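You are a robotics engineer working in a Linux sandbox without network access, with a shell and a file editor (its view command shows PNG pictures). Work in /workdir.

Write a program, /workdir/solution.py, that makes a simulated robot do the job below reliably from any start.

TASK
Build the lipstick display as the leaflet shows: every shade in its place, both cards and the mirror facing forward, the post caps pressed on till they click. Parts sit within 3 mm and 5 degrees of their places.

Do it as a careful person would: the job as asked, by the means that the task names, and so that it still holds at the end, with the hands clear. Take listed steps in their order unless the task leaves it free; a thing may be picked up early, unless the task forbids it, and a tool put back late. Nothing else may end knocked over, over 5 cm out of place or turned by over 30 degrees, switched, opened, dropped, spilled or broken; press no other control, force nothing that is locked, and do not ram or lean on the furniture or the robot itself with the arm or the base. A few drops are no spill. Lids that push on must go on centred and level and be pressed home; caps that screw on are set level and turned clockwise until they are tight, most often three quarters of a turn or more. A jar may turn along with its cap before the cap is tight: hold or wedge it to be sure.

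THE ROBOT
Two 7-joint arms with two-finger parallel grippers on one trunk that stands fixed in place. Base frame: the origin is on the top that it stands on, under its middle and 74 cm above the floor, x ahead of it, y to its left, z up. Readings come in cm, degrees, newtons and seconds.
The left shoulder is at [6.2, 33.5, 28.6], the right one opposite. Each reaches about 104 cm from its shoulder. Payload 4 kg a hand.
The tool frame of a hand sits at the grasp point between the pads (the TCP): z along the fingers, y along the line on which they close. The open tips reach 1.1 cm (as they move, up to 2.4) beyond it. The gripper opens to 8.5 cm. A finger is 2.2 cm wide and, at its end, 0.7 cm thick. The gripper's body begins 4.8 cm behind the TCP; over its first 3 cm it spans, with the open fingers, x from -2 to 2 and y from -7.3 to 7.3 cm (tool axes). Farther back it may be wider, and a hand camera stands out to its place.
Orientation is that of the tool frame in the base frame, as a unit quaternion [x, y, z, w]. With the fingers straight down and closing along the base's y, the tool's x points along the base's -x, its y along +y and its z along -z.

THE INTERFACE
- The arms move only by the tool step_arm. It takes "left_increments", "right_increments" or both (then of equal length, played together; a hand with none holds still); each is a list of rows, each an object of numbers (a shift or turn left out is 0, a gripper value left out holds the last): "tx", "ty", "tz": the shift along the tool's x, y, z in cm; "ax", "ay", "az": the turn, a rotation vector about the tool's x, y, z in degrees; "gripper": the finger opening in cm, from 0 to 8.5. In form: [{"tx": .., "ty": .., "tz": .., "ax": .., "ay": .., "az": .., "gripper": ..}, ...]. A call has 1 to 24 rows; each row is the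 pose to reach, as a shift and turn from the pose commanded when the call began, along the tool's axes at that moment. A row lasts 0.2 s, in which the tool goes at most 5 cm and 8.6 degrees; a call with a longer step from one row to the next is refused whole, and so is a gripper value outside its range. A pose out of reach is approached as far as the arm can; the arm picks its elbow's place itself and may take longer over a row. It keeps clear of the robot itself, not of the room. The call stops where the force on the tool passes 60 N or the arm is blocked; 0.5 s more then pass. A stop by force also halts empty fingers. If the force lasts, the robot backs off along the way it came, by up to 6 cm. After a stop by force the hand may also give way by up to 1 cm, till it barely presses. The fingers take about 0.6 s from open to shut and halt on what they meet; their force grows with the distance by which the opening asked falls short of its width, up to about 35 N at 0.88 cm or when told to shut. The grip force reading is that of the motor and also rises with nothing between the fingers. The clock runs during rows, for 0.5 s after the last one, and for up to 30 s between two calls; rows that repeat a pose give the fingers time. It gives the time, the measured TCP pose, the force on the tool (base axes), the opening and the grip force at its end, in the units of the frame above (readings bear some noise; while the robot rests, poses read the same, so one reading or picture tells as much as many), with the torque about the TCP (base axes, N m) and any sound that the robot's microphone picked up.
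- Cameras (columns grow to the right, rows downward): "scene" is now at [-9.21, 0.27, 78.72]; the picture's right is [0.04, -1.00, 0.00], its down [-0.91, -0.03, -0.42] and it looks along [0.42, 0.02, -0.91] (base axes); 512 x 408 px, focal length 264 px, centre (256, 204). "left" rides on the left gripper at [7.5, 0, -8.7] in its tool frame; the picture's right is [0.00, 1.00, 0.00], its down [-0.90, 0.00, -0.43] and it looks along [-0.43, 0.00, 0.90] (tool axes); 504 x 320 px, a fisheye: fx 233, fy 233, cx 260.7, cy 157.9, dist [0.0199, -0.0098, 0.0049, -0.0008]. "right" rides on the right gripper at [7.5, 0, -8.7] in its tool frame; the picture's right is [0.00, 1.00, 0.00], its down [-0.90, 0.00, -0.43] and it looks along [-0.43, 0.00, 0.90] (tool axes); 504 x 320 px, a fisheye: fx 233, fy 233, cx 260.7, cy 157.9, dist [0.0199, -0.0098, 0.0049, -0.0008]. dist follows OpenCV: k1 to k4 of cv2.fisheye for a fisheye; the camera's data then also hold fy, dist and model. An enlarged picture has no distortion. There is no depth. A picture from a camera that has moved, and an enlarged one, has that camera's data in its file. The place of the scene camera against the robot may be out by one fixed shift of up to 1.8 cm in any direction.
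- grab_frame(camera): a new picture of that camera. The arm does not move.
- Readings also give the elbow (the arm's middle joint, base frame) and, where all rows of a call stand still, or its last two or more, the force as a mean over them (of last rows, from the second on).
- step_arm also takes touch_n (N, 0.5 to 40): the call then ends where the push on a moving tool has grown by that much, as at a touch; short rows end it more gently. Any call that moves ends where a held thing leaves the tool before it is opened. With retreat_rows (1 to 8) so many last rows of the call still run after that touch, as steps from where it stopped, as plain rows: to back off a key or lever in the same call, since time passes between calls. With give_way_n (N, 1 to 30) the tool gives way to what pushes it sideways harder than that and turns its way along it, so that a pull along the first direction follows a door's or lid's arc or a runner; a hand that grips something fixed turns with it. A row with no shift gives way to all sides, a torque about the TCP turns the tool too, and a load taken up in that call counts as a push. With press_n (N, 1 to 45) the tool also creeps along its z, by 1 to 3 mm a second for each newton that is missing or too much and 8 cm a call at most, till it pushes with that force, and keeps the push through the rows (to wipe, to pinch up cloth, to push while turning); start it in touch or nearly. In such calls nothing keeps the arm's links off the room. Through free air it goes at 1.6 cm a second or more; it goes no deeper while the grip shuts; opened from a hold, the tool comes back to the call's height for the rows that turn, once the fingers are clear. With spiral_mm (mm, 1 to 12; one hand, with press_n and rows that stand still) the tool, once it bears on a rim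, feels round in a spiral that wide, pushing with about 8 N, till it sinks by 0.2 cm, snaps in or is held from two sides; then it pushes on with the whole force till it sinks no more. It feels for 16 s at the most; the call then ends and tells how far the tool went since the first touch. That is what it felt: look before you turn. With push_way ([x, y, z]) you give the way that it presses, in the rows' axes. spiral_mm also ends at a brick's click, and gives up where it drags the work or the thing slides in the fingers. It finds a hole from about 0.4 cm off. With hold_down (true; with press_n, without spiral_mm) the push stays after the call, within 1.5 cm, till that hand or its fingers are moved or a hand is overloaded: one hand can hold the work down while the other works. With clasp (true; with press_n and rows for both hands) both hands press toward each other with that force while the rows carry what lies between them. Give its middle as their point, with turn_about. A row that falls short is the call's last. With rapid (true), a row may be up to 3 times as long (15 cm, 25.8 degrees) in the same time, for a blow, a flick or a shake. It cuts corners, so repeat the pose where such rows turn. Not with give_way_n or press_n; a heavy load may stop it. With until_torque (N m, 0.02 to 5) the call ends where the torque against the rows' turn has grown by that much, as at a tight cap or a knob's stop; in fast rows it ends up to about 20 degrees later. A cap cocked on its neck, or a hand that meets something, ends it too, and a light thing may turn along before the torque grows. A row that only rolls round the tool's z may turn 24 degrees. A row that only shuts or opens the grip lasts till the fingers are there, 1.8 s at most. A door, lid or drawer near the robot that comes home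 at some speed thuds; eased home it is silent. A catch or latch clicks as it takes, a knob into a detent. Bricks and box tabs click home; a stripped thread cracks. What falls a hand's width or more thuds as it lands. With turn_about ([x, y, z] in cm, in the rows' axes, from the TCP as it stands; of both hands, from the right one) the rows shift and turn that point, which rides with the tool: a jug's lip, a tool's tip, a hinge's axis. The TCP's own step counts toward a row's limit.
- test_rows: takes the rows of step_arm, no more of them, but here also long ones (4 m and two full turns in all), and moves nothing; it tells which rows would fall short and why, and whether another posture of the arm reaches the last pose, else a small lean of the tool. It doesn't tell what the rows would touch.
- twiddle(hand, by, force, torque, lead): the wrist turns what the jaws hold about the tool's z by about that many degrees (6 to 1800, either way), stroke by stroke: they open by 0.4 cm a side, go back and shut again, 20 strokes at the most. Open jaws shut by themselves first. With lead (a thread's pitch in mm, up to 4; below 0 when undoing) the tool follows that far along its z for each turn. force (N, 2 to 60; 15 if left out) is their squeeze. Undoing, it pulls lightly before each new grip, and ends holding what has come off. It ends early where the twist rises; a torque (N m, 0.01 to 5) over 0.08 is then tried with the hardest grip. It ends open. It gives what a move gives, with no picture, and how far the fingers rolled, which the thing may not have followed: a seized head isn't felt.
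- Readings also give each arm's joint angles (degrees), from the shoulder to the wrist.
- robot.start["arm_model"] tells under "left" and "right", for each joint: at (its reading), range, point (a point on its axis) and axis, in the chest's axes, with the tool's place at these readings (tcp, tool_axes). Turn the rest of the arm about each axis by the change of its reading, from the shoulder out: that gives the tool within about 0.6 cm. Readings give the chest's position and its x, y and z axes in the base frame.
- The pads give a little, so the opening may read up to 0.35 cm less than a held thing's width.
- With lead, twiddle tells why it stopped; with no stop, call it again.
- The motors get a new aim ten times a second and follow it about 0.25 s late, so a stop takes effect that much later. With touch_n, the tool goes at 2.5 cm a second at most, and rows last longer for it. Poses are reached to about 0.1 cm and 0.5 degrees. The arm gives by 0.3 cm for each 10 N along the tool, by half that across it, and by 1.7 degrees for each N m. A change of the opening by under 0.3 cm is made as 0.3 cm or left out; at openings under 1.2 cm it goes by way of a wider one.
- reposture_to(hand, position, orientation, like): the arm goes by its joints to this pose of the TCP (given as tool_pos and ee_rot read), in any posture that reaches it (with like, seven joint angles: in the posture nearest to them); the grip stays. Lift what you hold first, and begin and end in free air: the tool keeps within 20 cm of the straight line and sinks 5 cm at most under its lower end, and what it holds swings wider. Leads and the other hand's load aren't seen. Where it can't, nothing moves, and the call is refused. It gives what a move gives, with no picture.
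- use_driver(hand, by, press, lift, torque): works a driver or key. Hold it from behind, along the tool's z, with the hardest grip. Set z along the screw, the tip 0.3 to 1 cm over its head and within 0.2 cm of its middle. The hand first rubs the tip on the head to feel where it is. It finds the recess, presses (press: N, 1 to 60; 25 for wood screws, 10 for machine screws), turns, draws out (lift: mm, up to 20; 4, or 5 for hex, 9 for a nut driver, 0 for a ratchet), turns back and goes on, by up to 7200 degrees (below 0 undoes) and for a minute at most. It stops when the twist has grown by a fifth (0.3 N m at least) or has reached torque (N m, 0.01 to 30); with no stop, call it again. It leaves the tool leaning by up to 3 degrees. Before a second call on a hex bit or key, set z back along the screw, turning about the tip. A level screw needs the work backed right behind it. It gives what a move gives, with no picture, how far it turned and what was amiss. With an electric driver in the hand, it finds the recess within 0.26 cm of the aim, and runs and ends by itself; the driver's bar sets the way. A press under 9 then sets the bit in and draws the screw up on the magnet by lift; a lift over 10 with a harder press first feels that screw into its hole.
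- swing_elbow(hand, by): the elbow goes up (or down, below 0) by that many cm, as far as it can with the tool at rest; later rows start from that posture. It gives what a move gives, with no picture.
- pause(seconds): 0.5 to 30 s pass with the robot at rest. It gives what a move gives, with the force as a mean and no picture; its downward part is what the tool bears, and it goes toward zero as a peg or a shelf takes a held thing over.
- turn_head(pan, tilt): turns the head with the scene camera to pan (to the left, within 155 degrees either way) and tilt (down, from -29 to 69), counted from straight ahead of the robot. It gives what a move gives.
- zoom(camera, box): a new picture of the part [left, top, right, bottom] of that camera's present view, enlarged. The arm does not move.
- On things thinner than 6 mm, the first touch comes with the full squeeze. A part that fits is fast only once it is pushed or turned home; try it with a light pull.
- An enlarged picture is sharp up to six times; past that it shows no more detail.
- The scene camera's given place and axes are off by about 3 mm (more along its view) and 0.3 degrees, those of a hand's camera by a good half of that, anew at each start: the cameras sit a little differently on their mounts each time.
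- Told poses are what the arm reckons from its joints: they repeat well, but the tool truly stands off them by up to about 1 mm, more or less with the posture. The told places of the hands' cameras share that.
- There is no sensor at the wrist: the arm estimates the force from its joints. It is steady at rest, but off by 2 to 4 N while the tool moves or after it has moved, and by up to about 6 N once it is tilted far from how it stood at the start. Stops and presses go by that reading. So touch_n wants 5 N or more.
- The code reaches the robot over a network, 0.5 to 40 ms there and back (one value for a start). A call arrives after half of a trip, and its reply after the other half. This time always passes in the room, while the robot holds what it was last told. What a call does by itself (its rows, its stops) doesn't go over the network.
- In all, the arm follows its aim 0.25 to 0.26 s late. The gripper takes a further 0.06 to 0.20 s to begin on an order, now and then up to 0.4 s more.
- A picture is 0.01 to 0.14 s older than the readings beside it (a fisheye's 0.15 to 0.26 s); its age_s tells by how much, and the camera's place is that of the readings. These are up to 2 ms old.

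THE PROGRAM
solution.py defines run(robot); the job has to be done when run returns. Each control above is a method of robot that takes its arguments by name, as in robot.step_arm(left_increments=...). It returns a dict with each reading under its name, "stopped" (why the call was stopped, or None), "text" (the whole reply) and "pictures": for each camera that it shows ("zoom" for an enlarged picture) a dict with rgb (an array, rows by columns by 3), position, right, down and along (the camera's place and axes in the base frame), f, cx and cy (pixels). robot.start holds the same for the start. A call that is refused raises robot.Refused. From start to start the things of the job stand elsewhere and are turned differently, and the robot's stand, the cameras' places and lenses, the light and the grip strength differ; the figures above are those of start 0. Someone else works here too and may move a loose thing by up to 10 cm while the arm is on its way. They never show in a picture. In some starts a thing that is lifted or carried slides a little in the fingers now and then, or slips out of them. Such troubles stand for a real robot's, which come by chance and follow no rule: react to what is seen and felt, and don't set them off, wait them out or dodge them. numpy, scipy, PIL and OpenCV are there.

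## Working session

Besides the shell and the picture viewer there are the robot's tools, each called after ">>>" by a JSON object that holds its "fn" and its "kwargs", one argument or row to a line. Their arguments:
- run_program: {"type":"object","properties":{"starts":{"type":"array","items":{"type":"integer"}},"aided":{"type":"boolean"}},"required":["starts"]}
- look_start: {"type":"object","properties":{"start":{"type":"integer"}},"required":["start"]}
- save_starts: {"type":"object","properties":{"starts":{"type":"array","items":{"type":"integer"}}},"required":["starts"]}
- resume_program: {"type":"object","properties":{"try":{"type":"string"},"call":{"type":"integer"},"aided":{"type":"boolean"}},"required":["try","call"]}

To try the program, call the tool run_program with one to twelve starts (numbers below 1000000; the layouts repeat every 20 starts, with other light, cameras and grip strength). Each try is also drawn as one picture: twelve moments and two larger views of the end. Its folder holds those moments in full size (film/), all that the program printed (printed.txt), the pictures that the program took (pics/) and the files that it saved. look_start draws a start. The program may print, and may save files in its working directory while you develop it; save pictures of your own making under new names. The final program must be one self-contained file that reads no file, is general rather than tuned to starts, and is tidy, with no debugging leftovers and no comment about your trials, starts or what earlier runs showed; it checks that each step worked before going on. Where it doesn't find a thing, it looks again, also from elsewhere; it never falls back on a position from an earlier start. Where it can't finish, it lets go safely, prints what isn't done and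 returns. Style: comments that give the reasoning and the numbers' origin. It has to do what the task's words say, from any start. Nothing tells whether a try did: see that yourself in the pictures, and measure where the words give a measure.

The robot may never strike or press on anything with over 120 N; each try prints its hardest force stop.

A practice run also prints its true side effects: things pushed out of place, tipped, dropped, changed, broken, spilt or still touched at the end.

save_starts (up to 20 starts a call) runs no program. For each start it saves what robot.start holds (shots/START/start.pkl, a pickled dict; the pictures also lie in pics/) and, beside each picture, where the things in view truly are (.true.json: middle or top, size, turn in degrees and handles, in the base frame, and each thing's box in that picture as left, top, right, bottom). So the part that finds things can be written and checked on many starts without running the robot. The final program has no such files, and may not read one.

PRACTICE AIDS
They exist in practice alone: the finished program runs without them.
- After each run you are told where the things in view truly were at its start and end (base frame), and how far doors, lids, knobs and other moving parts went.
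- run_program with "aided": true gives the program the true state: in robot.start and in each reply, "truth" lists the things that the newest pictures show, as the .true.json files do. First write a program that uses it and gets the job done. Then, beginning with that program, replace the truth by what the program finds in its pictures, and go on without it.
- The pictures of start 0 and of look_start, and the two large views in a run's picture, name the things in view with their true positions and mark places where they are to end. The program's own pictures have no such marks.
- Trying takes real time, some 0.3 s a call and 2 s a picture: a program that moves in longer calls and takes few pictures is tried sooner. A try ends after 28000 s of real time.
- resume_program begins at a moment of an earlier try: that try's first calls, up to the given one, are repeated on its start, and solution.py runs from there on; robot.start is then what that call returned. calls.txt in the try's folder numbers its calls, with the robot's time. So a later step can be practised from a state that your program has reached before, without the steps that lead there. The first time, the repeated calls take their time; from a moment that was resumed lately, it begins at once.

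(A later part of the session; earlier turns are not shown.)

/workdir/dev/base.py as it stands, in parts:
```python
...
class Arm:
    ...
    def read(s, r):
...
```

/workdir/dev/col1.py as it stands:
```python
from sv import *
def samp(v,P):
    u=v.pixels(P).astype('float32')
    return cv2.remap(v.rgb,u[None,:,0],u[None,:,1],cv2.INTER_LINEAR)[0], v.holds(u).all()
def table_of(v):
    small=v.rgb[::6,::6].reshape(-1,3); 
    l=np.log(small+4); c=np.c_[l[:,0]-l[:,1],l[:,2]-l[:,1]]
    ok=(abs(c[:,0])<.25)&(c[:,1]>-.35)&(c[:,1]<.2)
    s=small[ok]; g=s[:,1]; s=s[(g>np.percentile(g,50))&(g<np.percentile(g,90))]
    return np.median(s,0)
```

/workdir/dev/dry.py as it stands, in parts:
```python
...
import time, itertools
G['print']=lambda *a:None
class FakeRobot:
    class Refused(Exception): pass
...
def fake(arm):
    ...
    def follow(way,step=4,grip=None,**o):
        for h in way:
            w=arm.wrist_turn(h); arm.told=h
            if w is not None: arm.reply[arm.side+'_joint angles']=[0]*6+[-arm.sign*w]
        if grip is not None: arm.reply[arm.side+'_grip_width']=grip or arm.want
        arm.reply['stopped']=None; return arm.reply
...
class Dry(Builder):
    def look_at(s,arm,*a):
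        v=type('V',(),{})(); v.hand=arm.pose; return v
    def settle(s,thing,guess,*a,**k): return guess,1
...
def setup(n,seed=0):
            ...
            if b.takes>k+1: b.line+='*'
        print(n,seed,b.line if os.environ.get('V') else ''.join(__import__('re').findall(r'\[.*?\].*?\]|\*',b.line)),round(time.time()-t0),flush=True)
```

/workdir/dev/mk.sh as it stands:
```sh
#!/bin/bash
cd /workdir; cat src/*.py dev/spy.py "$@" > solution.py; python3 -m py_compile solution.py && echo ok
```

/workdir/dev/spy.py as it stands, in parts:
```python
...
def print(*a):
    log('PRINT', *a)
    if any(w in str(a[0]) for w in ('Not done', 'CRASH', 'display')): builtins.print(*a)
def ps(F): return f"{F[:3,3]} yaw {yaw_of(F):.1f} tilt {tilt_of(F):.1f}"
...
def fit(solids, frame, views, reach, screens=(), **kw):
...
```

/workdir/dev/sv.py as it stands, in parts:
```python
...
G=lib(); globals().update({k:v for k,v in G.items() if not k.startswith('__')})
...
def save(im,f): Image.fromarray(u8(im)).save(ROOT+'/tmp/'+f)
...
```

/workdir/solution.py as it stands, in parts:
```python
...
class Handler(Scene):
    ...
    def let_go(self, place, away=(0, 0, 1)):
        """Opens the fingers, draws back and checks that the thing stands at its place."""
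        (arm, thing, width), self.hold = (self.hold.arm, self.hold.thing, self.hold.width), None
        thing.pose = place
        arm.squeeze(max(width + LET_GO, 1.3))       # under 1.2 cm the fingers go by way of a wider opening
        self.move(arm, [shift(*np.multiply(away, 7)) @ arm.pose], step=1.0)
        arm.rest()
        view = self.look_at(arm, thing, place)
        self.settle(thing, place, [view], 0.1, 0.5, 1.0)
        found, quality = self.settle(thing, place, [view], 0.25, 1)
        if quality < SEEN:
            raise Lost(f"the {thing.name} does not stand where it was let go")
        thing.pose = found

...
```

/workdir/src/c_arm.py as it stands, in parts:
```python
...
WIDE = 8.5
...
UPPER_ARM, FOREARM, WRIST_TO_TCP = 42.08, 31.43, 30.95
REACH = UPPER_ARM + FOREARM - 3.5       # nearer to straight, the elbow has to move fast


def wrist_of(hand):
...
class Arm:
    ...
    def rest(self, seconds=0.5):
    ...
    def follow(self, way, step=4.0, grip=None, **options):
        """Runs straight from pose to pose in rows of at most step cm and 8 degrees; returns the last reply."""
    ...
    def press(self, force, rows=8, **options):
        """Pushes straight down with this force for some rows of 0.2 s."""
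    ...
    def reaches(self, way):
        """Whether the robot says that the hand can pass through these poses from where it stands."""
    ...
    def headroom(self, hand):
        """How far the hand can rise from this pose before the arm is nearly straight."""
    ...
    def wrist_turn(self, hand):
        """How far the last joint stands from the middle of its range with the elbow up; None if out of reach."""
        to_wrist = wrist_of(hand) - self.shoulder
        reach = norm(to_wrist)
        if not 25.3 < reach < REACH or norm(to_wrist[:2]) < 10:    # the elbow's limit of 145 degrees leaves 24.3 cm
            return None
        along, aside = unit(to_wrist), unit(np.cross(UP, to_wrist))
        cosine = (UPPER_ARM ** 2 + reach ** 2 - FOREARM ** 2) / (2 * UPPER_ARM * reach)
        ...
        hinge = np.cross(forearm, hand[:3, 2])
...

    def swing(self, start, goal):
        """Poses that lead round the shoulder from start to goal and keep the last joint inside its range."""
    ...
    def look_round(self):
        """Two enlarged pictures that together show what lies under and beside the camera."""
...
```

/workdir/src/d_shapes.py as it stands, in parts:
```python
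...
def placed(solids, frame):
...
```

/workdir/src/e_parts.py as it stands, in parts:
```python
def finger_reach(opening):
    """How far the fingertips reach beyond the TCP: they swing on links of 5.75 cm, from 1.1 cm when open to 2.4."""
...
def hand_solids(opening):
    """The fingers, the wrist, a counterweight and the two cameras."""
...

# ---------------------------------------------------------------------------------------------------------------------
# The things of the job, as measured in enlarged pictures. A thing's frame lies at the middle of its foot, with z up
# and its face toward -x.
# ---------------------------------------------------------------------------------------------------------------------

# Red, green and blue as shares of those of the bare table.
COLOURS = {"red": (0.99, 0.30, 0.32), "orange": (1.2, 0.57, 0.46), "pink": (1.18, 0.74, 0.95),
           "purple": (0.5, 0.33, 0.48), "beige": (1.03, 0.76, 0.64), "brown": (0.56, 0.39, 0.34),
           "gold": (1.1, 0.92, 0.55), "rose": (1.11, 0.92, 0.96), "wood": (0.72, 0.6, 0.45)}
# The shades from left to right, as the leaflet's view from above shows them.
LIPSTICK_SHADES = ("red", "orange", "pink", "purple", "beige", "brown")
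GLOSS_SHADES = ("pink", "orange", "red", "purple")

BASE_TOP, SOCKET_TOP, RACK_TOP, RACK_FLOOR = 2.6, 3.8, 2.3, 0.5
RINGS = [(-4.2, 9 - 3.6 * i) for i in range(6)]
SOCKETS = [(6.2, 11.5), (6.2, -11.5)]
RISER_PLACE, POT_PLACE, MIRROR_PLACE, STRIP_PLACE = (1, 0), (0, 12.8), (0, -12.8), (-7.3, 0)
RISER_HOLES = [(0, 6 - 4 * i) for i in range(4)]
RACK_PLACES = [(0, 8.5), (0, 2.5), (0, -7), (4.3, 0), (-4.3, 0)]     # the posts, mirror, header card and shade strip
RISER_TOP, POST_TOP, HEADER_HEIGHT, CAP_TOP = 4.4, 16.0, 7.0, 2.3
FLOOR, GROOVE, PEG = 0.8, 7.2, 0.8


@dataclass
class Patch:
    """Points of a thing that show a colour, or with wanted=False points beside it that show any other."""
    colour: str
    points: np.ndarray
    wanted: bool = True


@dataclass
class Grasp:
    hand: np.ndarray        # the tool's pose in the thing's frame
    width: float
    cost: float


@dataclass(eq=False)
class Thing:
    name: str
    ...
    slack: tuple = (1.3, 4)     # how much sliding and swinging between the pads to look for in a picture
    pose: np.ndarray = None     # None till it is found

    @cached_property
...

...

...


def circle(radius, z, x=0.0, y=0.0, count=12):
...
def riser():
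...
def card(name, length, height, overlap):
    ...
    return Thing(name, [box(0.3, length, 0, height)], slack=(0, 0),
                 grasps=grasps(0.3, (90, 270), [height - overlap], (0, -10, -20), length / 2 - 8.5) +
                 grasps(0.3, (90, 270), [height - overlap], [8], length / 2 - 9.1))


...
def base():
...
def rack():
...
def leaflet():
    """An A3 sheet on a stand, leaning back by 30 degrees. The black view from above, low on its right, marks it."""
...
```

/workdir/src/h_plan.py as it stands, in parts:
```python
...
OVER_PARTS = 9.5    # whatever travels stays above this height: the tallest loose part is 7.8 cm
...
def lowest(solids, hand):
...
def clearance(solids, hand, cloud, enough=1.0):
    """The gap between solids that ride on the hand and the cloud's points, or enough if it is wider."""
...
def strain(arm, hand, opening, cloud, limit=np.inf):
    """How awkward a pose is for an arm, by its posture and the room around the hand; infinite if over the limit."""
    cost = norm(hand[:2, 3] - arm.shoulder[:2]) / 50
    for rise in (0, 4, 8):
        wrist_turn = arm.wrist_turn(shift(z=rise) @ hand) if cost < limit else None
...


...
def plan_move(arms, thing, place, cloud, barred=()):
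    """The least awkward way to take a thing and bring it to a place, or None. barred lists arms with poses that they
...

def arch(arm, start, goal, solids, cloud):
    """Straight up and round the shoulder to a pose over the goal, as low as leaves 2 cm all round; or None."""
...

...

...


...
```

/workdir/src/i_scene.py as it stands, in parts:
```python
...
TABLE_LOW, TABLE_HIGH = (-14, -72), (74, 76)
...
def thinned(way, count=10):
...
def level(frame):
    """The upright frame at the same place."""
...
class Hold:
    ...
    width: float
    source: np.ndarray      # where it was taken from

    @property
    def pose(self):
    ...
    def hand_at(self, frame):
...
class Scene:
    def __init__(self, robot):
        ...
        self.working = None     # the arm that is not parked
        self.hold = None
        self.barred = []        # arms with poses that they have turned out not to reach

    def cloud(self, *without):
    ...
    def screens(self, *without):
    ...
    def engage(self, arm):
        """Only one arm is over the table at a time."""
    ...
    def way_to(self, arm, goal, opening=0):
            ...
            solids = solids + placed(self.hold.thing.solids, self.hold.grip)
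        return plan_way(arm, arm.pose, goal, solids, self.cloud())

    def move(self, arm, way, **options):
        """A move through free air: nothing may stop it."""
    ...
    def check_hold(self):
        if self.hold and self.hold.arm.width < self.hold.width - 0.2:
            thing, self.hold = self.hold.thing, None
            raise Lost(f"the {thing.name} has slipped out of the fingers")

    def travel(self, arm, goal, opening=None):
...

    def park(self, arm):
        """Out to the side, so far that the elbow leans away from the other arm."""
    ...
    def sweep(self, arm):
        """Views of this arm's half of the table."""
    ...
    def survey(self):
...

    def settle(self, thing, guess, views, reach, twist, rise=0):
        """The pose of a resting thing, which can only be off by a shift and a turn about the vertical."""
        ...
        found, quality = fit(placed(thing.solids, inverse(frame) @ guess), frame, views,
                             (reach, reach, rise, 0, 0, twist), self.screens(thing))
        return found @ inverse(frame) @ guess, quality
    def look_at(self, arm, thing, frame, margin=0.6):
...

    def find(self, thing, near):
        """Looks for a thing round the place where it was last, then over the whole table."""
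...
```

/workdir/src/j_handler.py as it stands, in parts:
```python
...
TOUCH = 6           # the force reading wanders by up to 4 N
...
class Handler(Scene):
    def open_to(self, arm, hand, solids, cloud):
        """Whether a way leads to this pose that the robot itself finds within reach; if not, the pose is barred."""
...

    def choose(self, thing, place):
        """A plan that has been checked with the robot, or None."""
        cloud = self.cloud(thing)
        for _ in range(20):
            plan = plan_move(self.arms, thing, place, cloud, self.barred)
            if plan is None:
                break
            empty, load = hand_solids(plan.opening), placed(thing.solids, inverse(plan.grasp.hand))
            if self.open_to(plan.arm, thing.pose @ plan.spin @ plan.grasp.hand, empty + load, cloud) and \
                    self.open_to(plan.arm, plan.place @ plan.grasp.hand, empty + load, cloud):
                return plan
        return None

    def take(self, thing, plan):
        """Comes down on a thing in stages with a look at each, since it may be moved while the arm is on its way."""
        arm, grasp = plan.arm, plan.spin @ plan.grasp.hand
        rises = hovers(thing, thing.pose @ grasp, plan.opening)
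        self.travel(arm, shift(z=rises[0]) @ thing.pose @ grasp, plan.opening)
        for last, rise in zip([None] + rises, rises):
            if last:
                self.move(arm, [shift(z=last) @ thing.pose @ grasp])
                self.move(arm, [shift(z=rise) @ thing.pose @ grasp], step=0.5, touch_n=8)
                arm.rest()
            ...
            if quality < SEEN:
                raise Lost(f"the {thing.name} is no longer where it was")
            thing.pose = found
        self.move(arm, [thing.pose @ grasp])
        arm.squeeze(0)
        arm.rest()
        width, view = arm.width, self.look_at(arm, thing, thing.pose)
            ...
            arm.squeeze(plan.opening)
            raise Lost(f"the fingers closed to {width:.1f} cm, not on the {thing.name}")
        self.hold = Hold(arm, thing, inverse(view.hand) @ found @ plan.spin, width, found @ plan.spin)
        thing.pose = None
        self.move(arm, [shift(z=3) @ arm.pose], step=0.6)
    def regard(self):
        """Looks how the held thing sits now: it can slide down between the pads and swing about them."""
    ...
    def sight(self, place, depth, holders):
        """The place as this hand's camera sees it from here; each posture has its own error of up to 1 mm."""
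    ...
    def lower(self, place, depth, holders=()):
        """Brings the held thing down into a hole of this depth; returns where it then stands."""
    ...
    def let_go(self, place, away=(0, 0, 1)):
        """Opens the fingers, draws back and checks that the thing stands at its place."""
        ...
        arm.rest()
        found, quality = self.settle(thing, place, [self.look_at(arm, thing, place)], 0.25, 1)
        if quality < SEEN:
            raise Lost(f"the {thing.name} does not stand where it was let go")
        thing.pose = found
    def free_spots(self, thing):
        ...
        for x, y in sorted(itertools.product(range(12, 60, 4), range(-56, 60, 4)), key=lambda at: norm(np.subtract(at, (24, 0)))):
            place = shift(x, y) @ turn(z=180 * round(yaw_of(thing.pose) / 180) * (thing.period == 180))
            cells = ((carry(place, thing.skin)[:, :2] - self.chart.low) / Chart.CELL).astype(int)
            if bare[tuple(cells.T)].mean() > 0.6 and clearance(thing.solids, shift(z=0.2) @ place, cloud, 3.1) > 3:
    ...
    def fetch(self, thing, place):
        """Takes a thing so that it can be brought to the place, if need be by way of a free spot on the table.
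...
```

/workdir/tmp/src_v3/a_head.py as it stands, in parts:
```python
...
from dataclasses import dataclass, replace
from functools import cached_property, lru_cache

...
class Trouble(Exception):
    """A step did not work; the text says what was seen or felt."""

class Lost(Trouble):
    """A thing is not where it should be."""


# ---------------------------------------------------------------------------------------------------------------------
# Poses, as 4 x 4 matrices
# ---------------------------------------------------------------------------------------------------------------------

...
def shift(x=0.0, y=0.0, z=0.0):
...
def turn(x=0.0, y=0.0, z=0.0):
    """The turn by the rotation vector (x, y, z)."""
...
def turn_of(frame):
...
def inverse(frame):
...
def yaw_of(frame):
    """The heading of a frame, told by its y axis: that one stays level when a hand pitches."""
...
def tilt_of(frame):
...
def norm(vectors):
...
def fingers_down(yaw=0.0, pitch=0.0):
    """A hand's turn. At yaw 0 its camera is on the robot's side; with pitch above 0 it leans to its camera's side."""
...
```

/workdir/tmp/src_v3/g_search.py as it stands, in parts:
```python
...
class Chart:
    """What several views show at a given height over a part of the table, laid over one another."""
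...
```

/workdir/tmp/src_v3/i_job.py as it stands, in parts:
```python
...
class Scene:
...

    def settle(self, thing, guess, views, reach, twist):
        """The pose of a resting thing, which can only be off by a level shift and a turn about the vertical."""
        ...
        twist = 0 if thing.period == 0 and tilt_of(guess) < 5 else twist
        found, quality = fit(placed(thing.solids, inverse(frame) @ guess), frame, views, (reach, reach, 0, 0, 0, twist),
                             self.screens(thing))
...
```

```bash
cd /workdir && python3 - <<'EOF'
import re
p='src/h_plan.py'; s=open(p).read()
a=s.index('def arch('); 
s=s[:a]+'''def arch(arm, start, goal, solids, cloud, room):
    """Straight up and round the shoulder to a pose over the goal, as low as leaves this room all round; or None."""
    def raised(hand, height, most=np.inf):
        return shift(z=min(max(height - hand[2, 3], 0), arm.headroom(hand), most)) @ hand

    def free(hand, room=room):
        return clearance(solids, hand, cloud, room + 0.1) > room

    for height in range(int(min(start[2, 3], goal[2, 3])), 48):
        first, last = raised(start, height), raised(goal, height)
        if any(lowest(solids, hand) > OVER_PARTS and not free(hand, 0.1) for hand in (first, last)):
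            break       # something overhangs
        if lowest(solids, last) > OVER_PARTS and free(last) and free(first):
            way = arm.swing(first, last)
            way = [raised(hand, height, 3 * min(i + 1, len(way) - 1 - i)) for i, hand in enumerate(way)]
            if all(arm.wrist_turn(hand) is not None and lowest(solids, hand) > OVER_PARTS and free(hand) for hand in way):
                return [first] + way
    return None


def sidesteps(arm, hand, solids, cloud):
    """No step; then, for a pose that may be hemmed in, a rise over the parts and the level steps that gain most room."""
    yield []
    over = shift(z=max(OVER_PARTS + 0.5 - lowest(solids, hand), 0)) @ hand
    for length in (8, 16):
        steps = [shift(*step) @ over for step in circle(length, 0)]
        steps = [step for step in steps if all(
            arm.wrist_turn(pose) is not None and clearance(solids, pose, cloud) > 0.1
            for pose in (between(over, step, share) for share in np.linspace(0, 1, length // 2 + 1)))]
        if steps:
            yield [over, max(steps, key=lambda step: min(clearance(solids, shift(z=z) @ step, cloud, 8) for z in (0, 8)))]


def plan_way(arm, start, goal, solids, cloud, rooms=(2.0,)):
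    """Poses that lead from start to a pose over the goal, with the first of the rooms that will do; or None."""
    for room in rooms:
        for out in sidesteps(arm, start, solids, cloud):
            for back in sidesteps(arm, goal, solids, cloud):
                way = arch(arm, ([start] + out)[-1], ([goal] + back)[-1], solids, cloud, room)
                if way:
                    return out + way + back[::-1]
    return None
'''
open(p,'w').write(s)
p='src/i_scene.py'; s=open(p).read()
s=s.replace("""        return plan_way(arm, arm.pose, goal, solids, self.cloud())
""","""        return plan_way(arm, arm.pose, goal, solids, self.cloud(), (2.0, 1.3, 0.7))
""")
open(p,'w').write(s)
p='src/j_handler.py'; s=open(p).read()
a=s.index('    def open_to('); b=s.index('    def take(')
s=s[:a]+'''    def choose(self, thing, place):
        """A plan whose ways are free and that the robot itself finds within reach, or None."""
        cloud = self.cloud(thing)
        for _ in range(20):
            plan = plan_move(self.arms, thing, place, cloud, self.barred)
            if plan is None:
                break
            arm, pick, put = plan.arm, thing.pose @ plan.spin @ plan.grasp.hand, plan.place @ plan.grasp.hand
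            solids = hand_solids(plan.opening) + placed(thing.solids, inverse(plan.grasp.hand))
            for hand in (pick, put):
                way = plan_way(arm, arm.pose, hand, solids, cloud)
                if way and (hand is pick or plan_way(arm, pick, put, solids, cloud)):
                    self.engage(arm)
                    if arm.reaches(thinned(way) + [hand]):
                        continue
                self.barred.append((arm, hand))
                break
            else:
                return plan
        return None

'''+s[b:]
open(p,'w').write(s)
EOF
cd dev; export OMP_NUM_THREADS=1 OPENBLAS_NUM_THREADS=1; (python3 dry.py 0 0 1 2 3 4 5 6 7 8 9 > ../tmp/d1.txt 2>&1 &) ; python3 dry.py 0 10 11 12 13 14 15 16 17 18 19 > ../tmp/d2.txt 2>&1; sleep 30; cat ../tmp/d1.txt ../tmp/d2.txt
```

```text
0 0 [post [42. 34.] -0: no arm can bring the post to its place][header card [46. 32.] -0: no arm can bring the header card to its place][post cap [58. 28.] -0: no arm can bring the post cap to its place][post cap [21.  3.] -0: no arm can bring the post cap to its place][shade strip [38. 32.] -0: no arm can bring the shade strip to its place] 51
1 0 [header card [46. 21.] -0: no arm can bring the header card to its place][post cap [47. 42.] -0: no arm can bring the post cap to its place][post cap [17.  2.] -0: no arm can bring the post cap to its place] 45
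2 0 [header card [41. 26.] -0: no arm can bring the header card to its place][post cap [47. 18.] -0: no arm can bring the post cap to its place][post cap [13. 17.] -0: no arm can bring the post cap to its place] 62
3 0 [header card [46. 32.] -0: no arm can bring the header card to its place][post cap [35. 48.] -0: no arm can bring the post cap to its place][post cap [21. 45.] -0: no arm can bring the post cap to its place] 48
4 0 [header card [37. 27.] -0: no arm can bring the header card to its place][post cap [ 3. 18.] -0: no arm can bring the post cap to its place][post cap [22. 19.] -0: no arm can bring the post cap to its place]* 108
5 0 [header card [46. 51.] -0: no arm can bring the header card to its place][post cap [ 7. 48.] -0: no arm can bring the post cap to its place][post cap [50. 18.] -0: no arm can bring the post cap to its place] 46
6 0 [header card [41. 32.] -0: no arm can bring the header card to its place][post cap [50. 30.] -0: no arm can bring the post cap to its place][post cap [15. 15.] -0: no arm can bring the post cap to its place] 52
7 0 [header card [42. 36.] -0: no arm can bring the header card to its place][post cap [ 4. 43.] -0: no arm can bring the post cap to its place][post cap [16. 24.] -0: no arm can bring the post cap to its place] 55
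8 0 [header card [46. 31.] -0: no arm can bring the header card to its place][post cap [8. 9.] -0: no arm can bring the post cap to its place][post cap [ 9. 23.] -0: no arm can bring the post cap to its place] 49
10 0 [header card [46. 31.] -0: no arm can bring the header card to its place][post cap [13. 12.] -0: no arm can bring the post cap to its place][post cap [46. 16.] -0: no arm can bring the post cap to its place] 52
11 0 [header card [46. 32.] -0: no arm can bring the header card to its place][post cap [35. 47.] -0: no arm can bring the post cap to its place][post cap [20. 21.] -0: no arm can bring the post cap to its place] 49
12 0 [header card [46. 26.] -0: no arm can bring the header card to its place][post cap [17. 16.] -0: no arm can bring the post cap to its place][post cap [17. 37.] -0: no arm can bring the post cap to its place] 51
13 0 [header card [37. 41.] -0: no arm can bring the header card to its place][post cap [52. 47.] -0: no arm can bring the post cap to its place][post cap [22. 57.] -0: no arm can bring the post cap to its place][shade strip [28. 41.] -0: no arm can bring the shade strip to its place] 75
14 0 [header card [46. 22.] -0: no arm can bring the header card to its place][post cap [22.  8.] -0: no arm can bring the post cap to its place][post cap [15. -8.] -0: no arm can bring the post cap to its place] 46
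15 0 [header card [37. 31.] -0: no arm can bring the header card to its place][post cap [18. 28.] -0: no arm can bring the post cap to its place][post cap [12. 18.] -0: no arm can bring the post cap to its place] 74
16 0 [header card [46. 31.] -0: no arm can bring the header card to its place][post cap [25. 37.] -0: no arm can bring the post cap to its place][post cap [20.  7.] -0: no arm can bring the post cap to its place] 51
17 0 [header card [46. 31.] -0: no arm can bring the header card to its place][post cap [19.  8.] -0: no arm can bring the post cap to its place][post cap [52. 34.] -0: no arm can bring the post cap to its place] 42
18 0 [header card [46. 26.] -0: no arm can bring the header card to its place][post cap [51. -2.] -0: no arm can bring the post cap to its place][post cap [10. 18.] -0: no arm can bring the post cap to its place] 43
19 0 [header card [46. 41.] -0: no arm can bring the header card to its place][post cap [26. 41.] -0: no arm can bring the post cap to its place][post cap [11. 22.] -0: no arm can bring the post cap to its place] 44
```

```bash
cd /workdir && python3 - <<'EOF'
p='src/h_plan.py'; s=open(p).read()
s=s.replace("""        if any(lowest(solids, hand) > OVER_PARTS and not free(hand, 0.1) for hand in (first, last)):
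            break       # something overhangs
""","""        if any(high[2, 3] > low[2, 3] + GROOVE + 0.5 and not free(high, 0.1) for low, high in ((start, first), (goal, last))):
            break       # what is met past the depth of the deepest hole overhangs the way up
""")
open(p,'w').write(s)
EOF
cd dev; cat > all.sh <<'EOF'
#!/bin/bash
cd /workdir/dev; export OMP_NUM_THREADS=1 OPENBLAS_NUM_THREADS=1
python3 dry.py $1 0 2 4 6 8 10 12 14 16 18 > ../tmp/d1.txt 2>&1 &
python3 dry.py $1 1 3 5 7 9 11 13 15 17 19 > ../tmp/d2.txt 2>&1; wait; cat ../tmp/d1.txt ../tmp/d2.txt | sed 's/ can bring.*\?place//' | awk '{ if (NF>3) print; else n++ } END {print n, "clean"}'
EOF
chmod +x all.sh; sed -i "s/ | sed 's[^|]*|/ |/" all.sh; ./all.sh 0
```

```text
4 0 * 60
6 0 * 13
9 0 * 18
13 0 *[shade strip [28. 41.] -0: no arm can bring the shade strip to its place] 17
19 0 * 11
15 clean
```

```bash
cd /workdir/dev && cat > t4.py <<'EOF'
from dry import *
b=setup(13)
for thing,step in b.steps():
    b.barred=[]
    if thing is b.strip: break
    step(thing)
print(b.base.pose[:3,3],b.rack.pose[:3,3],b.leaflet.pose[:3,3],yaw_of(b.leaflet.pose))
place=b.base.pose@shift(*STRIP_PLACE,FLOOR); cloud=b.cloud(thing)
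for g in thing.grasps:
    for arm in b.arms:
        o=[]
        for P,op in ((thing.pose,g.width+1.1),(place,g.width+.6)):
            h=P@g.hand
            o.append(f"{[None if (w:=arm.wrist_turn(shift(z=z)@h)) is None else round(w) for z in (0,4,8)]} gap {min(clearance(hand_solids(op),shift(z=z)@h,cloud) for z in (0,3,6)):.2f}")
        print(arm.side,round(yaw_of(g.hand)),round(180-tilt_of(g.hand)),*o,sep=' | ')
EOF
python3 t4.py; cd ..; ls pics | head; 
```

```text
[23.   9.2  0. ] [32.4 41.4  0. ] [ 38.8 -21.8   0. ] 3.0000000000000004
left | 90 | 0 | [None, -105, -105] gap -0.09 | [-20, -20, -20] gap 0.69
right | 90 | 0 | [None, None, None] gap -0.09 | [-166, -166, -166] gap 0.69
left | -90 | 0 | [64, 64, 64] gap 0.69 | [None, 156, 156] gap 0.69
right | -90 | 0 | [None, None, None] gap 0.69 | [12, 12, 12] gap 0.69
left | 90 | 10 | [-144, -134, -129] gap 0.52 | [None, -43, -34] gap 0.52
right | 90 | 10 | [None, None, None] gap 0.52 | [-170, -170, -169] gap 0.52
left | -90 | 10 | [None, 103, 93] gap 0.52 | [167, 165, 164] gap 0.52
right | -90 | 10 | [None, None, None] gap 0.52 | [20, 18, 17] gap 0.52
left | 90 | 20 | [-159, -151, -145] gap 0.37 | [None, None, None] gap 0.37
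right | 90 | 20 | [None, None, None] gap 0.37 | [-172, -171, -171] gap 0.37
left | -90 | 20 | [None, None, 123] gap 0.37 | [171, 169, 168] gap 0.37
right | -90 | 20 | [22, 21, None] gap 0.37 | [None, 43, 31] gap 0.37
left | 90 | 8 | [None, None, -83] gap -0.30 | [-13, -15, -15] gap 0.56
right | 90 | 8 | [None, None, None] gap -0.30 | [-159, -161, -162] gap 0.56
left | -90 | 8 | [38, 45, 48] gap 0.56 | [None, None, 144] gap 0.56
right | -90 | 8 | [None, None, None] gap 0.56 | [10, 10, 10] gap 0.56
```

```bash
cd /workdir && cat dev/leaf1.py; ls runs/00[2-8]*/ | head -60
```

```text
from sv import *
from col1 import table_of
V,T=survey(0)
# leaflet frame: origin at the middle of its foot, y along the foot to the left, z up the sheet
def leaf(x,y,yaw): return shift(x,y,0)@turn(z=yaw)@turn(y=30)
F=leaf(45.5,-23.95,np.degrees(np.arctan2(46.9-44.1,41.5)))
def flat(v,F,res=.07):
    Z,Y=np.meshgrid(np.arange(33,-3,-res),np.arange(24,-24,-res),indexing='ij')
    u=v.pixels(carry(F,np.stack([0*Y,Y,Z],-1))).astype('float32')
    im=cv2.remap(v.rgb/table_of(v)*200,u,None,cv2.INTER_CUBIC)
    for z in range(0,33,5): im[int((33-z)/res),::4]=(255,0,0)
    for y in range(-20,21,5): im[::4,int((24-y)/res)]=(255,0,0)
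    return im
if __name__=='__main__': save(tile([flat(V[i][1],F) for i in (11,13,15,17)],2),'a.png')
runs/002_start1/:
pics

runs/003_start0/:
calls.txt
film
film.png
pics
printed.txt
solution.py

runs/004_start0/:
calls.txt
film
film.png
pics
printed.txt
solution.py

runs/005_start0/:
calib.pkl
calls.txt
film
film.png
pics
printed.txt
solution.py

runs/006_start0/:
calls.txt
film
film.png
pics
printed.txt
solution.py

runs/007_start0/:
calls.txt
film
film.png
pics
printed.txt
solution.py
survey.pkl

runs/007_start4/:
calls.txt
film
film.png
pics
printed.txt
solution.py
survey.pkl

runs/007_start5/:
calls.txt
film
film.png
pics
printed.txt
```

```bash
cd /workdir && ls runs/003_start0/pics runs/004_start0/pics runs/002_start1/pics | head -70
```

```text
runs/002_start1/pics:
000_left.json
000_left.png
000_right.json
000_right.png
000_scene.json
000_scene.png

runs/003_start0/pics:
000_left.json
000_left.png
000_right.json
000_right.png
000_scene.json
000_scene.png
001_zoom.json
001_zoom.png
002_zoom.json
002_zoom.png
003_zoom.json
003_zoom.png
004_zoom.json
004_zoom.png
005_zoom.json
005_zoom.png
006_zoom.json
006_zoom.png
007_zoom.json
007_zoom.png
008_zoom.json
008_zoom.png
009_zoom.json
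009_zoom.png
010_zoom.json
010_zoom.png
014_right.json
014_right.png
015_zoom.json
015_zoom.png
016_left.json
016_left.png

runs/004_start0/pics:
000_left.json
000_left.png
000_right.json
000_right.png
000_scene.json
000_scene.png
004_right.json
004_right.png
005_zoom.json
005_zoom.png
006_zoom.json
006_zoom.png
007_zoom.json
007_zoom.png
009_right.json
009_right.png
010_zoom.json
010_zoom.png
011_zoom.json
011_zoom.png
017_left.json
017_left.png
018_zoom.json
018_zoom.png
019_zoom.json
019_zoom.png
021_left.json
```

```bash
cd /workdir && rm -f tmp/a.png && python3 - <<'EOF'
from PIL import Image
import glob
fs=sorted(glob.glob('runs/004_start0/pics/0*_zoom.png'))[:6]
ims=[Image.open(f) for f in fs]; print([i.size for i in ims])
W=Image.new('RGB',(1500,660))
for k,i in enumerate(ims):
    i.thumbnail((500,330)); W.paste(i,(k%3*500,k//3*330))
W.save('tmp/a.png')
EOF
```

```text
[(504, 504), (504, 504), (504, 504), (504, 504), (504, 504), (504, 504)]
```

View /workdir/tmp/a.png

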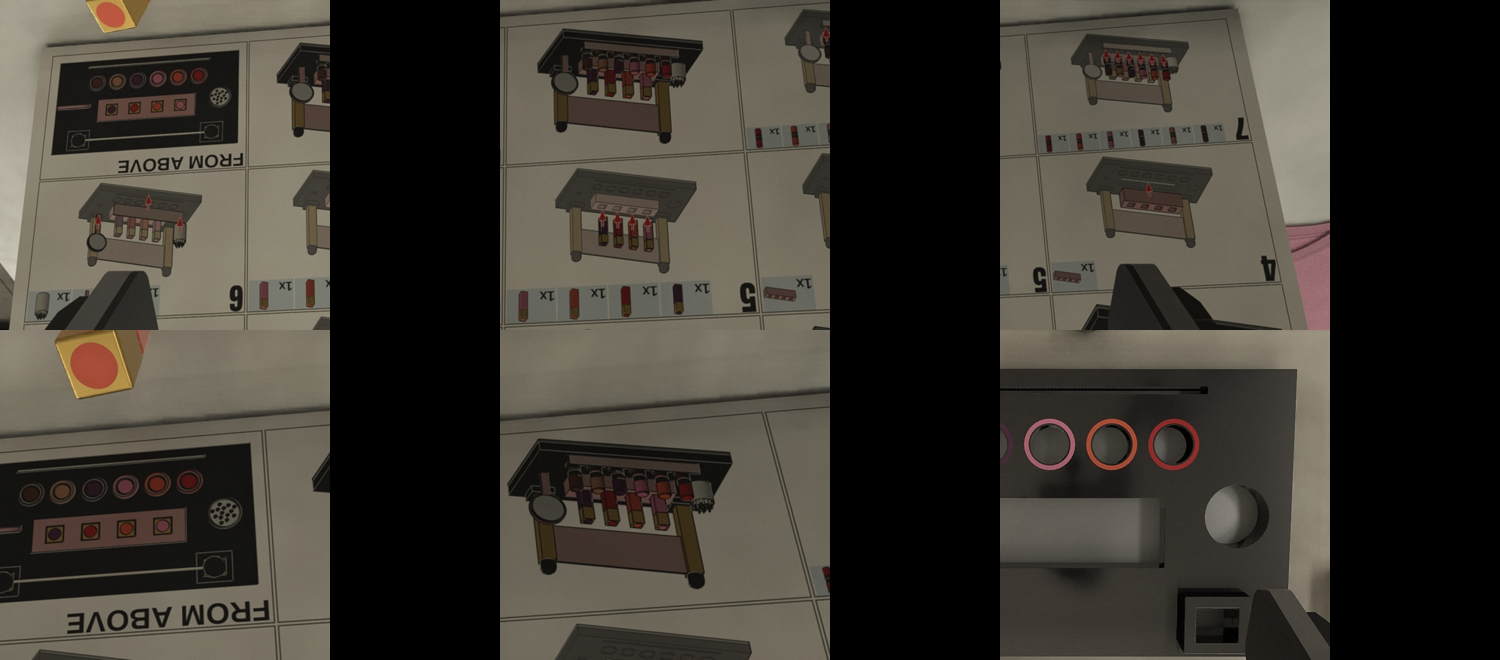

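```bash
cd /workdir && python3 - <<'EOF'
p='src/a_head.py'; s=open(p).read()
s=s.replace('''class Lost(Trouble):
    """A thing is not where it should be."""
''','''class Lost(Trouble):
    """A thing is not where it should be; the haunts are poses at or near which it may have come to rest."""

    def __init__(self, text, *haunts):
        super().__init__(text)
        self.haunts = haunts
''')
s=s.replace("from functools import cached_property, lru_cache","from functools import cached_property, lru_cache, partial")
open(p,'w').write(s)

p='src/e_parts.py'; s=open(p).read()
s=s.replace("(0, -10, -20), length / 2 - 8.5)","(0, -5, -10, -20), length / 2 - 8.5)")
s=s.replace("""    pose: np.ndarray = None     # None till it is found
""","""    pose: np.ndarray = None     # None while it is held or lost
    haunts: tuple = ()          # where to look first once it is lost
""")
open(p,'w').write(s)

p='src/i_scene.py'; s=open(p).read()
s=s.replace("""    source: np.ndarray      # where it was taken from
""","""    source: np.ndarray      # where it was taken from
    goal: np.ndarray
""")
s=s.replace("""            thing, self.hold = self.hold.thing, None
            raise Lost(f"the {thing.name} has slipped out of the fingers")
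""","""            hold, self.hold = self.hold, None
            below = [frame for frame in (hold.source, hold.goal) if norm((frame - hold.pose)[:2, 3]) < 3]
            raise Lost(f"the {hold.thing.name} has slipped out of the fingers",
                       *below or [shift(z=-hold.pose[2, 3]) @ hold.pose])
""")
a=s.index("    def find(self")
s=s[:a]+'''    def look_over(self, place):
        """Views of a place and of what lies round it, from up to three sides."""
        arm, views = min(self.arms, key=lambda arm: abs(norm(place[:2] - arm.shoulder[:2]) - 35)), []
        for yaw in (0, 120, 240):
            for extra, back in itertools.product((0, 30, -30), (3, 9, -3)):
                hand = shift(*place[:2], 27) @ fingers_down(yaw + extra) @ shift(x=-back)
                if strain(arm, hand, WIDE, self.cloud()) < 3 and self.way_to(arm, hand, WIDE):
                    self.travel(arm, hand, WIDE)
                    views += arm.look_round()
                    break
        return views

    def find(self, thing):
        """Looks for a lost thing at its haunts, then round them, then over the whole table."""
        if thing.haunts:
            place = thing.haunts[0][:3, 3]
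            views = self.look_over(place)
            for haunt in thing.haunts:
                found, quality = self.settle(thing, haunt, views, 0.4, 3)
                if quality > 0.55:
                    thing.pose = found
                    return
            if views and thing.patches and self.spot(thing, Chart(views, place - 18, place + 18)):
                return
        if thing.patches:
            self.chart = Chart([view for arm in self.arms for view in self.sweep(arm)], TABLE_LOW, TABLE_HIGH)
        if not thing.patches or not self.spot(thing, self.chart):
            raise Trouble(f"the {thing.name} is nowhere to be seen")
'''
s=s.replace("def settle(self, thing, guess, views, reach, twist, rise=0):","def settle(self, thing, guess, views, reach, twist):").replace("(reach, reach, rise, 0, 0, twist)","(reach, reach, 0, 0, 0, twist)")
open(p,'w').write(s)

p='src/j_handler.py'; s=open(p).read()
s=s.replace('''is no longer where it was")''','''is no longer where it was", thing.pose)''')
s=s.replace('''not on the {thing.name}")''','''not on the {thing.name}", thing.pose)''')
s=s.replace("width, found @ plan.spin)\n","width, found @ plan.spin, plan.place)\n")
s=s.replace('''does not stand where it was let go")''','''does not stand where it was let go", place)''')
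s=s.replace("""        found, quality = self.settle(thing, place, [self.look_at(arm, thing, place)], 0.25, 1)
""","""        view = self.look_at(arm, thing, place)
        found, quality = self.settle(thing, place, [view], 0.25, 1)
""").replace("""        thing.pose = found

    def free_spots""","""        thing.pose = found
        return view

    def free_spots""")
s=s.replace("""            place = shift(x, y) @ turn(z=180 * round(yaw_of(thing.pose) / 180) * (thing.period == 180))
""","""            place = shift(x, y)
""")
s+='''
    def put_back(self):
        """Frees the hand: the held thing goes back to where it was taken from, or else down where the hand is."""
        hold = self.hold
        try:
            self.let_go(self.lower(hold.source, RACK_TOP - RACK_FLOOR if hold.thing in self.racked else hold.source[2, 3]))
        except Trouble:
            if not self.hold:
                raise
            hold.arm.follow([shift(z=-hold.pose[2, 3] - 0.5) @ hold.arm.pose], step=0.4, touch_n=TOUCH)
            self.let_go(hold.pose)
'''
s=s.replace("else hold.source[2, 3]))","else 0))")
open(p,'w').write(s)

open('src/k_job.py','w').write('''

# ---------------------------------------------------------------------------------------------------------------------
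# The job
# ---------------------------------------------------------------------------------------------------------------------

ROUNDS = 5          # how often a part is tried


def stands_at(frame, place):
    return norm((frame - place)[:3, 3]) < 0.3 and tilt_of(frame) < 3


class Builder(Handler):
    @property
    def clicks(self):
        return sum(arm.clicks for arm in self.arms)

    def insert(self, thing, place, depth, holders):
        if not stands_at(thing.pose, place):        # one that slips out over its hole may drop in
            self.let_go(self.lower(self.fetch(thing, place), depth, holders))

    def into_base(self, thing, spot, yaw=0, rim=BASE_TOP):
        self.insert(thing, self.base.pose @ shift(*spot, FLOOR) @ turn(z=yaw), rim - FLOOR, [self.base])

    def into_riser(self, thing, hole):
        self.insert(thing, self.riser.pose @ shift(*hole, RISER_TOP - HOLE), HOLE, [self.riser])

    def slide_header(self, thing):
        left, right = (post.pose[:3, 3] for post in self.posts)
        middle = shift(*(left + right) / 2) @ turn(z=np.degrees(np.arctan2(*(right - left)[:2] * (1, -1))))
        self.insert(thing, middle @ shift(z=POST_TOP - GROOVE), GROOVE, self.posts)

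    def cap_post(self, thing, holder, clicks):
        """Sets a cap on its peg and presses it with the shut fingertips till there are more clicks than before."""
        self.insert(thing, holder.pose @ shift(z=POST_TOP), PEG, [holder])
        arm = self.working
        top = level(thing.pose) @ shift(z=CAP_TOP + finger_reach(0)) @ fingers_down(yaw_of(arm.pose))
        if norm((arm.pose - top)[:2, 3]) > 6:
            self.travel(arm, shift(z=6) @ top)
        self.move(arm, [shift(z=3) @ top], grip=0.0)
        self.move(arm, [shift(z=0.6) @ top])
        arm.follow([shift(z=-0.5) @ top], step=0.1, touch_n=TOUCH)
        for force in (15, 25, 35, 45):
            if self.clicks == clicks:
                arm.press(force)
        self.move(arm, [shift(z=5) @ top], step=1.0)
        if self.clicks == clicks:
            raise Lost("the post cap did not click", thing.pose)

    def set_riser(self, thing):
        """The header card leaves no room for an upright hand over the riser's recess. So the riser goes in leaning
        forward, as deep as the recess takes it that way, and slides home when it is let go."""
        home = self.base.pose @ shift(*RISER_PLACE, FLOOR)
        if stands_at(thing.pose, home):
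            return
        entry = self.base.pose @ shift(*RISER_PLACE, BASE_TOP) @ shift(x=-2.05) @ turn(y=-8.6) @ shift(2, 0, -0.85)
        place = self.fetch(thing, entry)
        hold, arm = self.hold, self.hold.arm
        hold.goal = home
        self.travel(arm, hold.hand_at(shift(-0.5, 0, 2) @ place))
        self.regard()
        place = self.sight(place, 1, [self.base])
        self.move(arm, [hold.hand_at(shift(z=1.2) @ place)])
        arm.follow([hold.hand_at(place)], step=0.1, touch_n=TOUCH)
        view = self.let_go(home, (-0.2, 0, 1.2))
        fits = [fit(thing.solids, frame, [view], (0.2, 0.1, 0.5, 2, 4, 0.3), self.screens(thing))
                for frame in (thing.pose, entry)]
        found, _ = max(fits, key=lambda result: result[1])
        if not stands_at(found, home):
            thing.pose = found
            raise Trouble("the gloss riser has not slid home")

    def steps(self):
        """The leaflet's seven steps. Each gives its parts, each with how it goes in, and the parts that it rests on."""
        yield {post: partial(self.into_base, spot=spot, yaw=yaw, rim=SOCKET_TOP)
               for post, spot, yaw in zip(self.posts, SOCKETS, (0, 180))}, []
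        yield {self.header: self.slide_header}, self.posts
        for cap, post in zip(self.caps, self.posts):
            yield {cap: partial(self.cap_post, holder=post, clicks=self.clicks)}, [self.header]
        yield {self.riser: self.set_riser}, []
        yield {gloss: partial(self.into_riser, hole=hole) for gloss, hole in zip(self.glosses, RISER_HOLES)}, [self.riser]
        for parts in (zip((self.mirror, self.strip, self.pot), (MIRROR_PLACE, STRIP_PLACE, POT_PLACE)),
                      zip(self.lipsticks, RINGS)):
            yield {thing: partial(self.into_base, spot=spot) for thing, spot in parts}, []

    def attempt(self, thing, action):
        """Tries to put in one part. If that fails, it leaves the hand empty and clear; the part may be lost."""
        try:
            try:
                if thing.pose is None:
                    self.find(thing)
                action(thing)
                return True
            except Trouble as trouble:
                if not self.hold:
                    raise
                print(f"Putting it back, as {trouble}.")
                self.put_back()
        except Trouble as trouble:
            print(f"Trouble: {trouble}.")
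            if isinstance(trouble, Lost):
                thing.pose, thing.haunts = None, trouble.haunts
            self.working.follow([shift(z=min(6, self.working.headroom(self.working.pose))) @ self.working.pose], step=1.5)
        return False

    def build(self):
        """Works through the steps; within one, a part that fails waits till the others are out of its way."""
        self.survey()
        for parts, supports in self.steps():
            self.barred = []
            for _ in range(ROUNDS if self.done.issuperset(supports) else 0):
                for thing, action in parts.items():
                    while thing not in self.done:
                        if self.attempt(thing, action):
                            self.done.add(thing)
                        break
        self.park(self.working)


def run(robot):
    builder = Builder(robot)
    try:
        builder.build()
    except Trouble as trouble:
        print(f"Trouble: {trouble}.")
    missing = [thing.name for thing in builder.racked + builder.loose if thing not in builder.done]
    print(f"Not done: {', '.join(missing)}." if missing else "The display is built.")
''')
p='src/k_job.py'; s=open(p).read()
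s=s.replace('''                    while thing not in self.done:
                        if self.attempt(thing, action):
                            self.done.add(thing)
                        break
''','''                    if thing not in self.done and self.attempt(thing, action):
                        self.done.add(thing)
''')
open(p,'w').write(s)
p='src/e_parts.py'; s=open(p).read()
s=s.replace("FLOOR, GROOVE, PEG = 0.8, 7.2, 0.8","FLOOR, GROOVE, PEG, HOLE = 0.8, 7.2, 0.8, 1.8")
open(p,'w').write(s)
p='src/i_scene.py'; s=open(p).read()
s=s.replace("""        self.hold = None
        self.barred""","""        self.hold = None
        self.done = set()       # the parts that are in their places
        self.barred""")
open(p,'w').write(s)
EOF
```

```text
(no output)
```

```bash
cd /workdir && python3 - <<'EOF'
p='src/i_scene.py'; s=open(p).read()
a=s.index("    def look_over(self"); b=s.index("    def find(self")
s=s[:a]+'''    def look_over(self, place):
        """Views of a place and of what lies round it, from three sides as far as the arms can get there."""
        views = []
        for side in (0, 120, 240):
            if self.go_to_any([shift(*place[:2], 27) @ fingers_down(side + yaw) @ shift(x=-back)
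                               for back in (3, 10, -4) for yaw in (0, 30, -30)], WIDE):
                views += self.working.look_round()
        return views

'''+s[b:]
s=s.replace('''    def park(self, arm):''','''    def go_to_any(self, hands, opening):
        """Brings a hand to the one of these poses that is easiest to get to; tells whether there was one."""
        cloud = self.cloud()
        choices = [(strain(arm, hand, opening, cloud) + 3 * (arm is not self.working)
                    + norm(turn_of(inverse(arm.pose) @ hand)) / 180, arm, hand) for arm in self.arms for hand in hands]
        for cost, arm, hand in sorted(choices, key=lambda choice: choice[0])[:6]:
            if cost < 8 and self.can_go(arm, hand, hand_solids(opening), cloud):
                self.travel(arm, hand, opening)
                return True
        return False

    def park(self, arm):''')
s=s.replace('''    def move(self, arm, way''','''    def can_go(self, arm, goal, solids, cloud):
        """Whether a roomy way leads to the goal that the robot itself finds within reach."""
        way = plan_way(arm, arm.pose, goal, solids, cloud)
        if way:
            self.engage(arm)
        return bool(way) and arm.reaches(thinned(way) + [goal])

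    def move(self, arm, way''')
open(p,'w').write(s)

p='src/j_handler.py'; s=open(p).read()
a=s.index("            for hand in (pick, put):"); b=s.index("    def take(")
s=s[:a]+'''            if not self.can_go(arm, pick, solids, cloud):
                self.barred.append((arm, pick))
            elif not plan_way(arm, pick, put, solids, cloud) or not self.can_go(arm, put, solids, cloud):
                self.barred.append((arm, put))
            else:
                return plan
        return None

'''+s[b:]
s=s.replace('''    def put_back(self):''','''    def put_back(self, thing):''').replace("if hold.thing in self.racked else 0))","if thing in self.racked else 0))")
open(p,'w').write(s)

p='src/k_job.py'; s=open(p).read()
a=s.index("        arm = self.working\n        top ="); b=s.index("        self.move(arm, [shift(z=0.6) @ top])")
s=s[:a]+'''        over = level(thing.pose) @ shift(z=CAP_TOP + finger_reach(0) + 3)
        if not self.go_to_any([over @ fingers_down(yaw) for yaw in range(0, 360, 30)], 0.0):
            raise Trouble("no hand gets over the post cap")
        arm = self.working
        top = shift(z=-3) @ arm.pose
'''+s[b:]
a=s.index("    def attempt(self"); b=s.index("def run(")
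s=s[:a]+'''    def works(self, task, thing):
        """Runs a task on a part. If it goes wrong, that is told and the hand rises clear."""
        try:
            task(thing)
            return True
        except Trouble as trouble:
            print(f"Trouble: {trouble}.")
            if isinstance(trouble, Lost):
                thing.pose, thing.haunts = None, trouble.haunts
            if arm := self.working:
                arm.follow([shift(z=np.clip(arm.headroom(arm.pose), 0, 5)) @ arm.pose], step=1.0)
            return False

    def attempt(self, thing, action):
        """Tries to put in one part. After a failure the hand is freed, and a lost part is looked for at once, lest the
        hand knock it over."""
        if thing.pose is not None and self.works(action, thing):
            self.done.add(thing)
        if self.hold and not self.works(self.put_back, thing) and self.hold:
            raise Trouble(f"the {thing.name} cannot be set down")
        if thing.pose is None:
            self.works(self.find, thing)

    def build(self):
        """Works through the steps; within one, a part that fails waits till the others are out of its way."""
        self.survey()
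        for parts, supports in self.steps():
            barred = {thing: [] for thing in parts}
            for _, thing in itertools.product(range(ROUNDS), parts):
                if thing not in self.done and self.done.issuperset(supports):
                    self.barred = barred[thing]
                    self.attempt(thing, parts[thing])
        self.park(self.working)


'''+s[b:]
open(p,'w').write(s)

p='dev/dry.py'; s=open(p).read()
a=s.index("        for thing,step in b.steps():"); b=s.index("        print(n,seed")
s=s[:a]+'''        def pr(t): b.line+=f' [{t}]'
        G['print']=pr; b.survey=lambda:None; b.build()
        miss=[t.name for t in b.racked+b.loose if t not in b.done]
        if miss: b.line+=f' [MISSING {miss}]'
        if b.takes>20: b.line+=f' [takes {b.takes}]'
'''+s[b:]
s=s.replace(r"r'\[.*?\].*?\]|\*'",r"r'\[.*?\]'")
s=s.replace("if grip is not None: arm.reply[arm.side+'_grip_width']=grip or arm.want","if grip is not None: arm.reply[arm.side+'_grip_width']=grip or arm.want")
s=s.replace("G['print']=lambda *a:None","G['print']=lambda *a:None\nG['fit']=lambda solids,frame,*a:(frame,1)")
s=s.replace("v.hand=arm.pose; return v","v.hand=arm.pose; return v")
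open(p,'w').write(s)
EOF
grep -n "takes" dev/dry.py | head -3; python3 -c "print(2+1+2+1+4+3+6)"; sed -i 's/b.takes>20/b.takes>19/' dev/dry.py; dev/all.sh 0
```

```text
30:        plan.arm.want=plan.grasp.width; s.line+=f" {plan.arm.side[0]}{180-tilt_of(plan.grasp.hand):.0f}:{plan.cost:.0f}"; s.takes+=1; super().take(thing,plan)
32:    b=Dry(FakeRobot(0)); [fake(a) for a in b.arms]; b.line=''; b.takes=0
55:        if b.takes>20: b.line+=f' [takes {b.takes}]'
19
4 0 [takes 20] 65
6 0 [takes 20] 14
9 0 [takes 20] 19
13 0 [Trouble: no arm can bring the shade strip to its place.][Trouble: no arm can bring the shade strip to its place.][Trouble: no arm can bring the shade strip to its place.][Trouble: no arm can bring the shade strip to its place.][Trouble: no arm can bring the shade strip to its place.][MISSING ['shade strip'] 20
19 0 [takes 20] 12
15 clean
```

```bash
cd /workdir/dev && cat > t4.py <<'EOF'
from dry import *
b=setup(13)
for parts,_ in b.steps():
    if b.strip in parts: parts[b.mirror](b.mirror); break
    for t,a in parts.items(): a(t)
thing=b.strip
place=b.base.pose@shift(*STRIP_PLACE,FLOOR); cloud=b.cloud(thing)
for g in thing.grasps:
    for arm in b.arms[:1]:
        o=[]
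        for P,op in ((thing.pose,g.width+1.1),(place,g.width+.6)):
            h=P@g.hand
            o.append(f"{[None if (w:=arm.wrist_turn(shift(z=z)@h)) is None else round(w) for z in (0,4,8)]} reach {norm(wrist_of(h)-arm.shoulder):.1f} gap {min(clearance(hand_solids(op),shift(z=z)@h,cloud) for z in (0,3,6)):.2f}")
        print(arm.side,round(yaw_of(g.hand)),round(180-tilt_of(g.hand)),*o,sep=' | ')
EOF
python3 t4.py
```

```text
left | 90 | 0 | [None, -105, -105] reach 24.2 gap 0.69 | [-20, -20, -20] reach 29.0 gap 0.69
left | -90 | 0 | [64, 64, 64] reach 25.8 gap 0.69 | [None, 156, 156] reach 24.9 gap 0.69
left | 90 | 5 | [None, -122, -118] reach 25.1 gap 0.61 | [-33, -28, -26] reach 26.4 gap 0.61
left | -90 | 5 | [None, 82, 78] reach 24.7 gap 0.61 | [163, 161, 160] reach 27.4 gap 0.61
left | 90 | 10 | [-144, -134, -129] reach 26.1 gap 0.52 | [None, -43, -34] reach 23.9 gap 0.52
left | -90 | 10 | [None, 103, 93] reach 23.8 gap 0.52 | [167, 165, 164] reach 29.8 gap 0.52
left | 90 | 20 | [-159, -151, -145] reach 28.6 gap 0.37 | [None, None, None] reach 18.9 gap 0.37
left | -90 | 20 | [None, None, 123] reach 22.9 gap 0.37 | [171, 169, 168] reach 34.6 gap 0.37
left | 90 | 8 | [None, None, -83] reach 23.4 gap 0.56 | [-13, -15, -15] reach 32.5 gap 0.56
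left | -90 | 8 | [38, 45, 48] reach 27.5 gap 0.56 | [None, None, 144] reach 21.5 gap 0.56
```

```bash
cd /workdir && python3 - <<'EOF'
p='src/c_arm.py'; s=open(p).read()
s=s.replace("if not 25.3 < reach < REACH or norm(to_wrist[:2]) < 10:    # the elbow's limit of 145 degrees leaves 24.3 cm","if not FOLDED + 0.5 < reach < REACH or norm(to_wrist[:2]) < 10:")
s=s.replace("has to move fast\n","has to move fast\nFOLDED = 24.3                           # from shoulder to wrist at the elbow's limit of 145 degrees\n")
open(p,'w').write(s)
p='src/h_plan.py'; s=open(p).read()
s=s.replace("""    cost = norm(hand[:2, 3] - arm.shoulder[:2]) / 50
""","""    cost = norm(hand[:2, 3] - arm.shoulder[:2]) / 50 + 2 * max(FOLDED + 2 - norm(wrist_of(hand) - arm.shoulder), 0)
""")
open(p,'w').write(s)
EOF
dev/all.sh 0,1
```

```text
4 0 [takes 20] 63
6 0 [takes 20] 13
0 1 [takes 20] 13
4 1 [Trouble: the left arm finds no free way.][takes 21] 56
6 1 [takes 20] 12
9 0 [takes 20] 22
13 0 [takes 20] 20
19 0 [takes 20] 12
19 1 [takes 20] 12
31 clean
```

```bash
cd /workdir && sed -i "s/if any(w in str(a\[0\]) for w in ('Not done', 'CRASH', 'display'))/if any(w in str(a[0]) for w in ('Not done', 'CRASH', 'display', 'Trouble'))/" dev/spy.py && dev/mk.sh
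```

```text
ok
```

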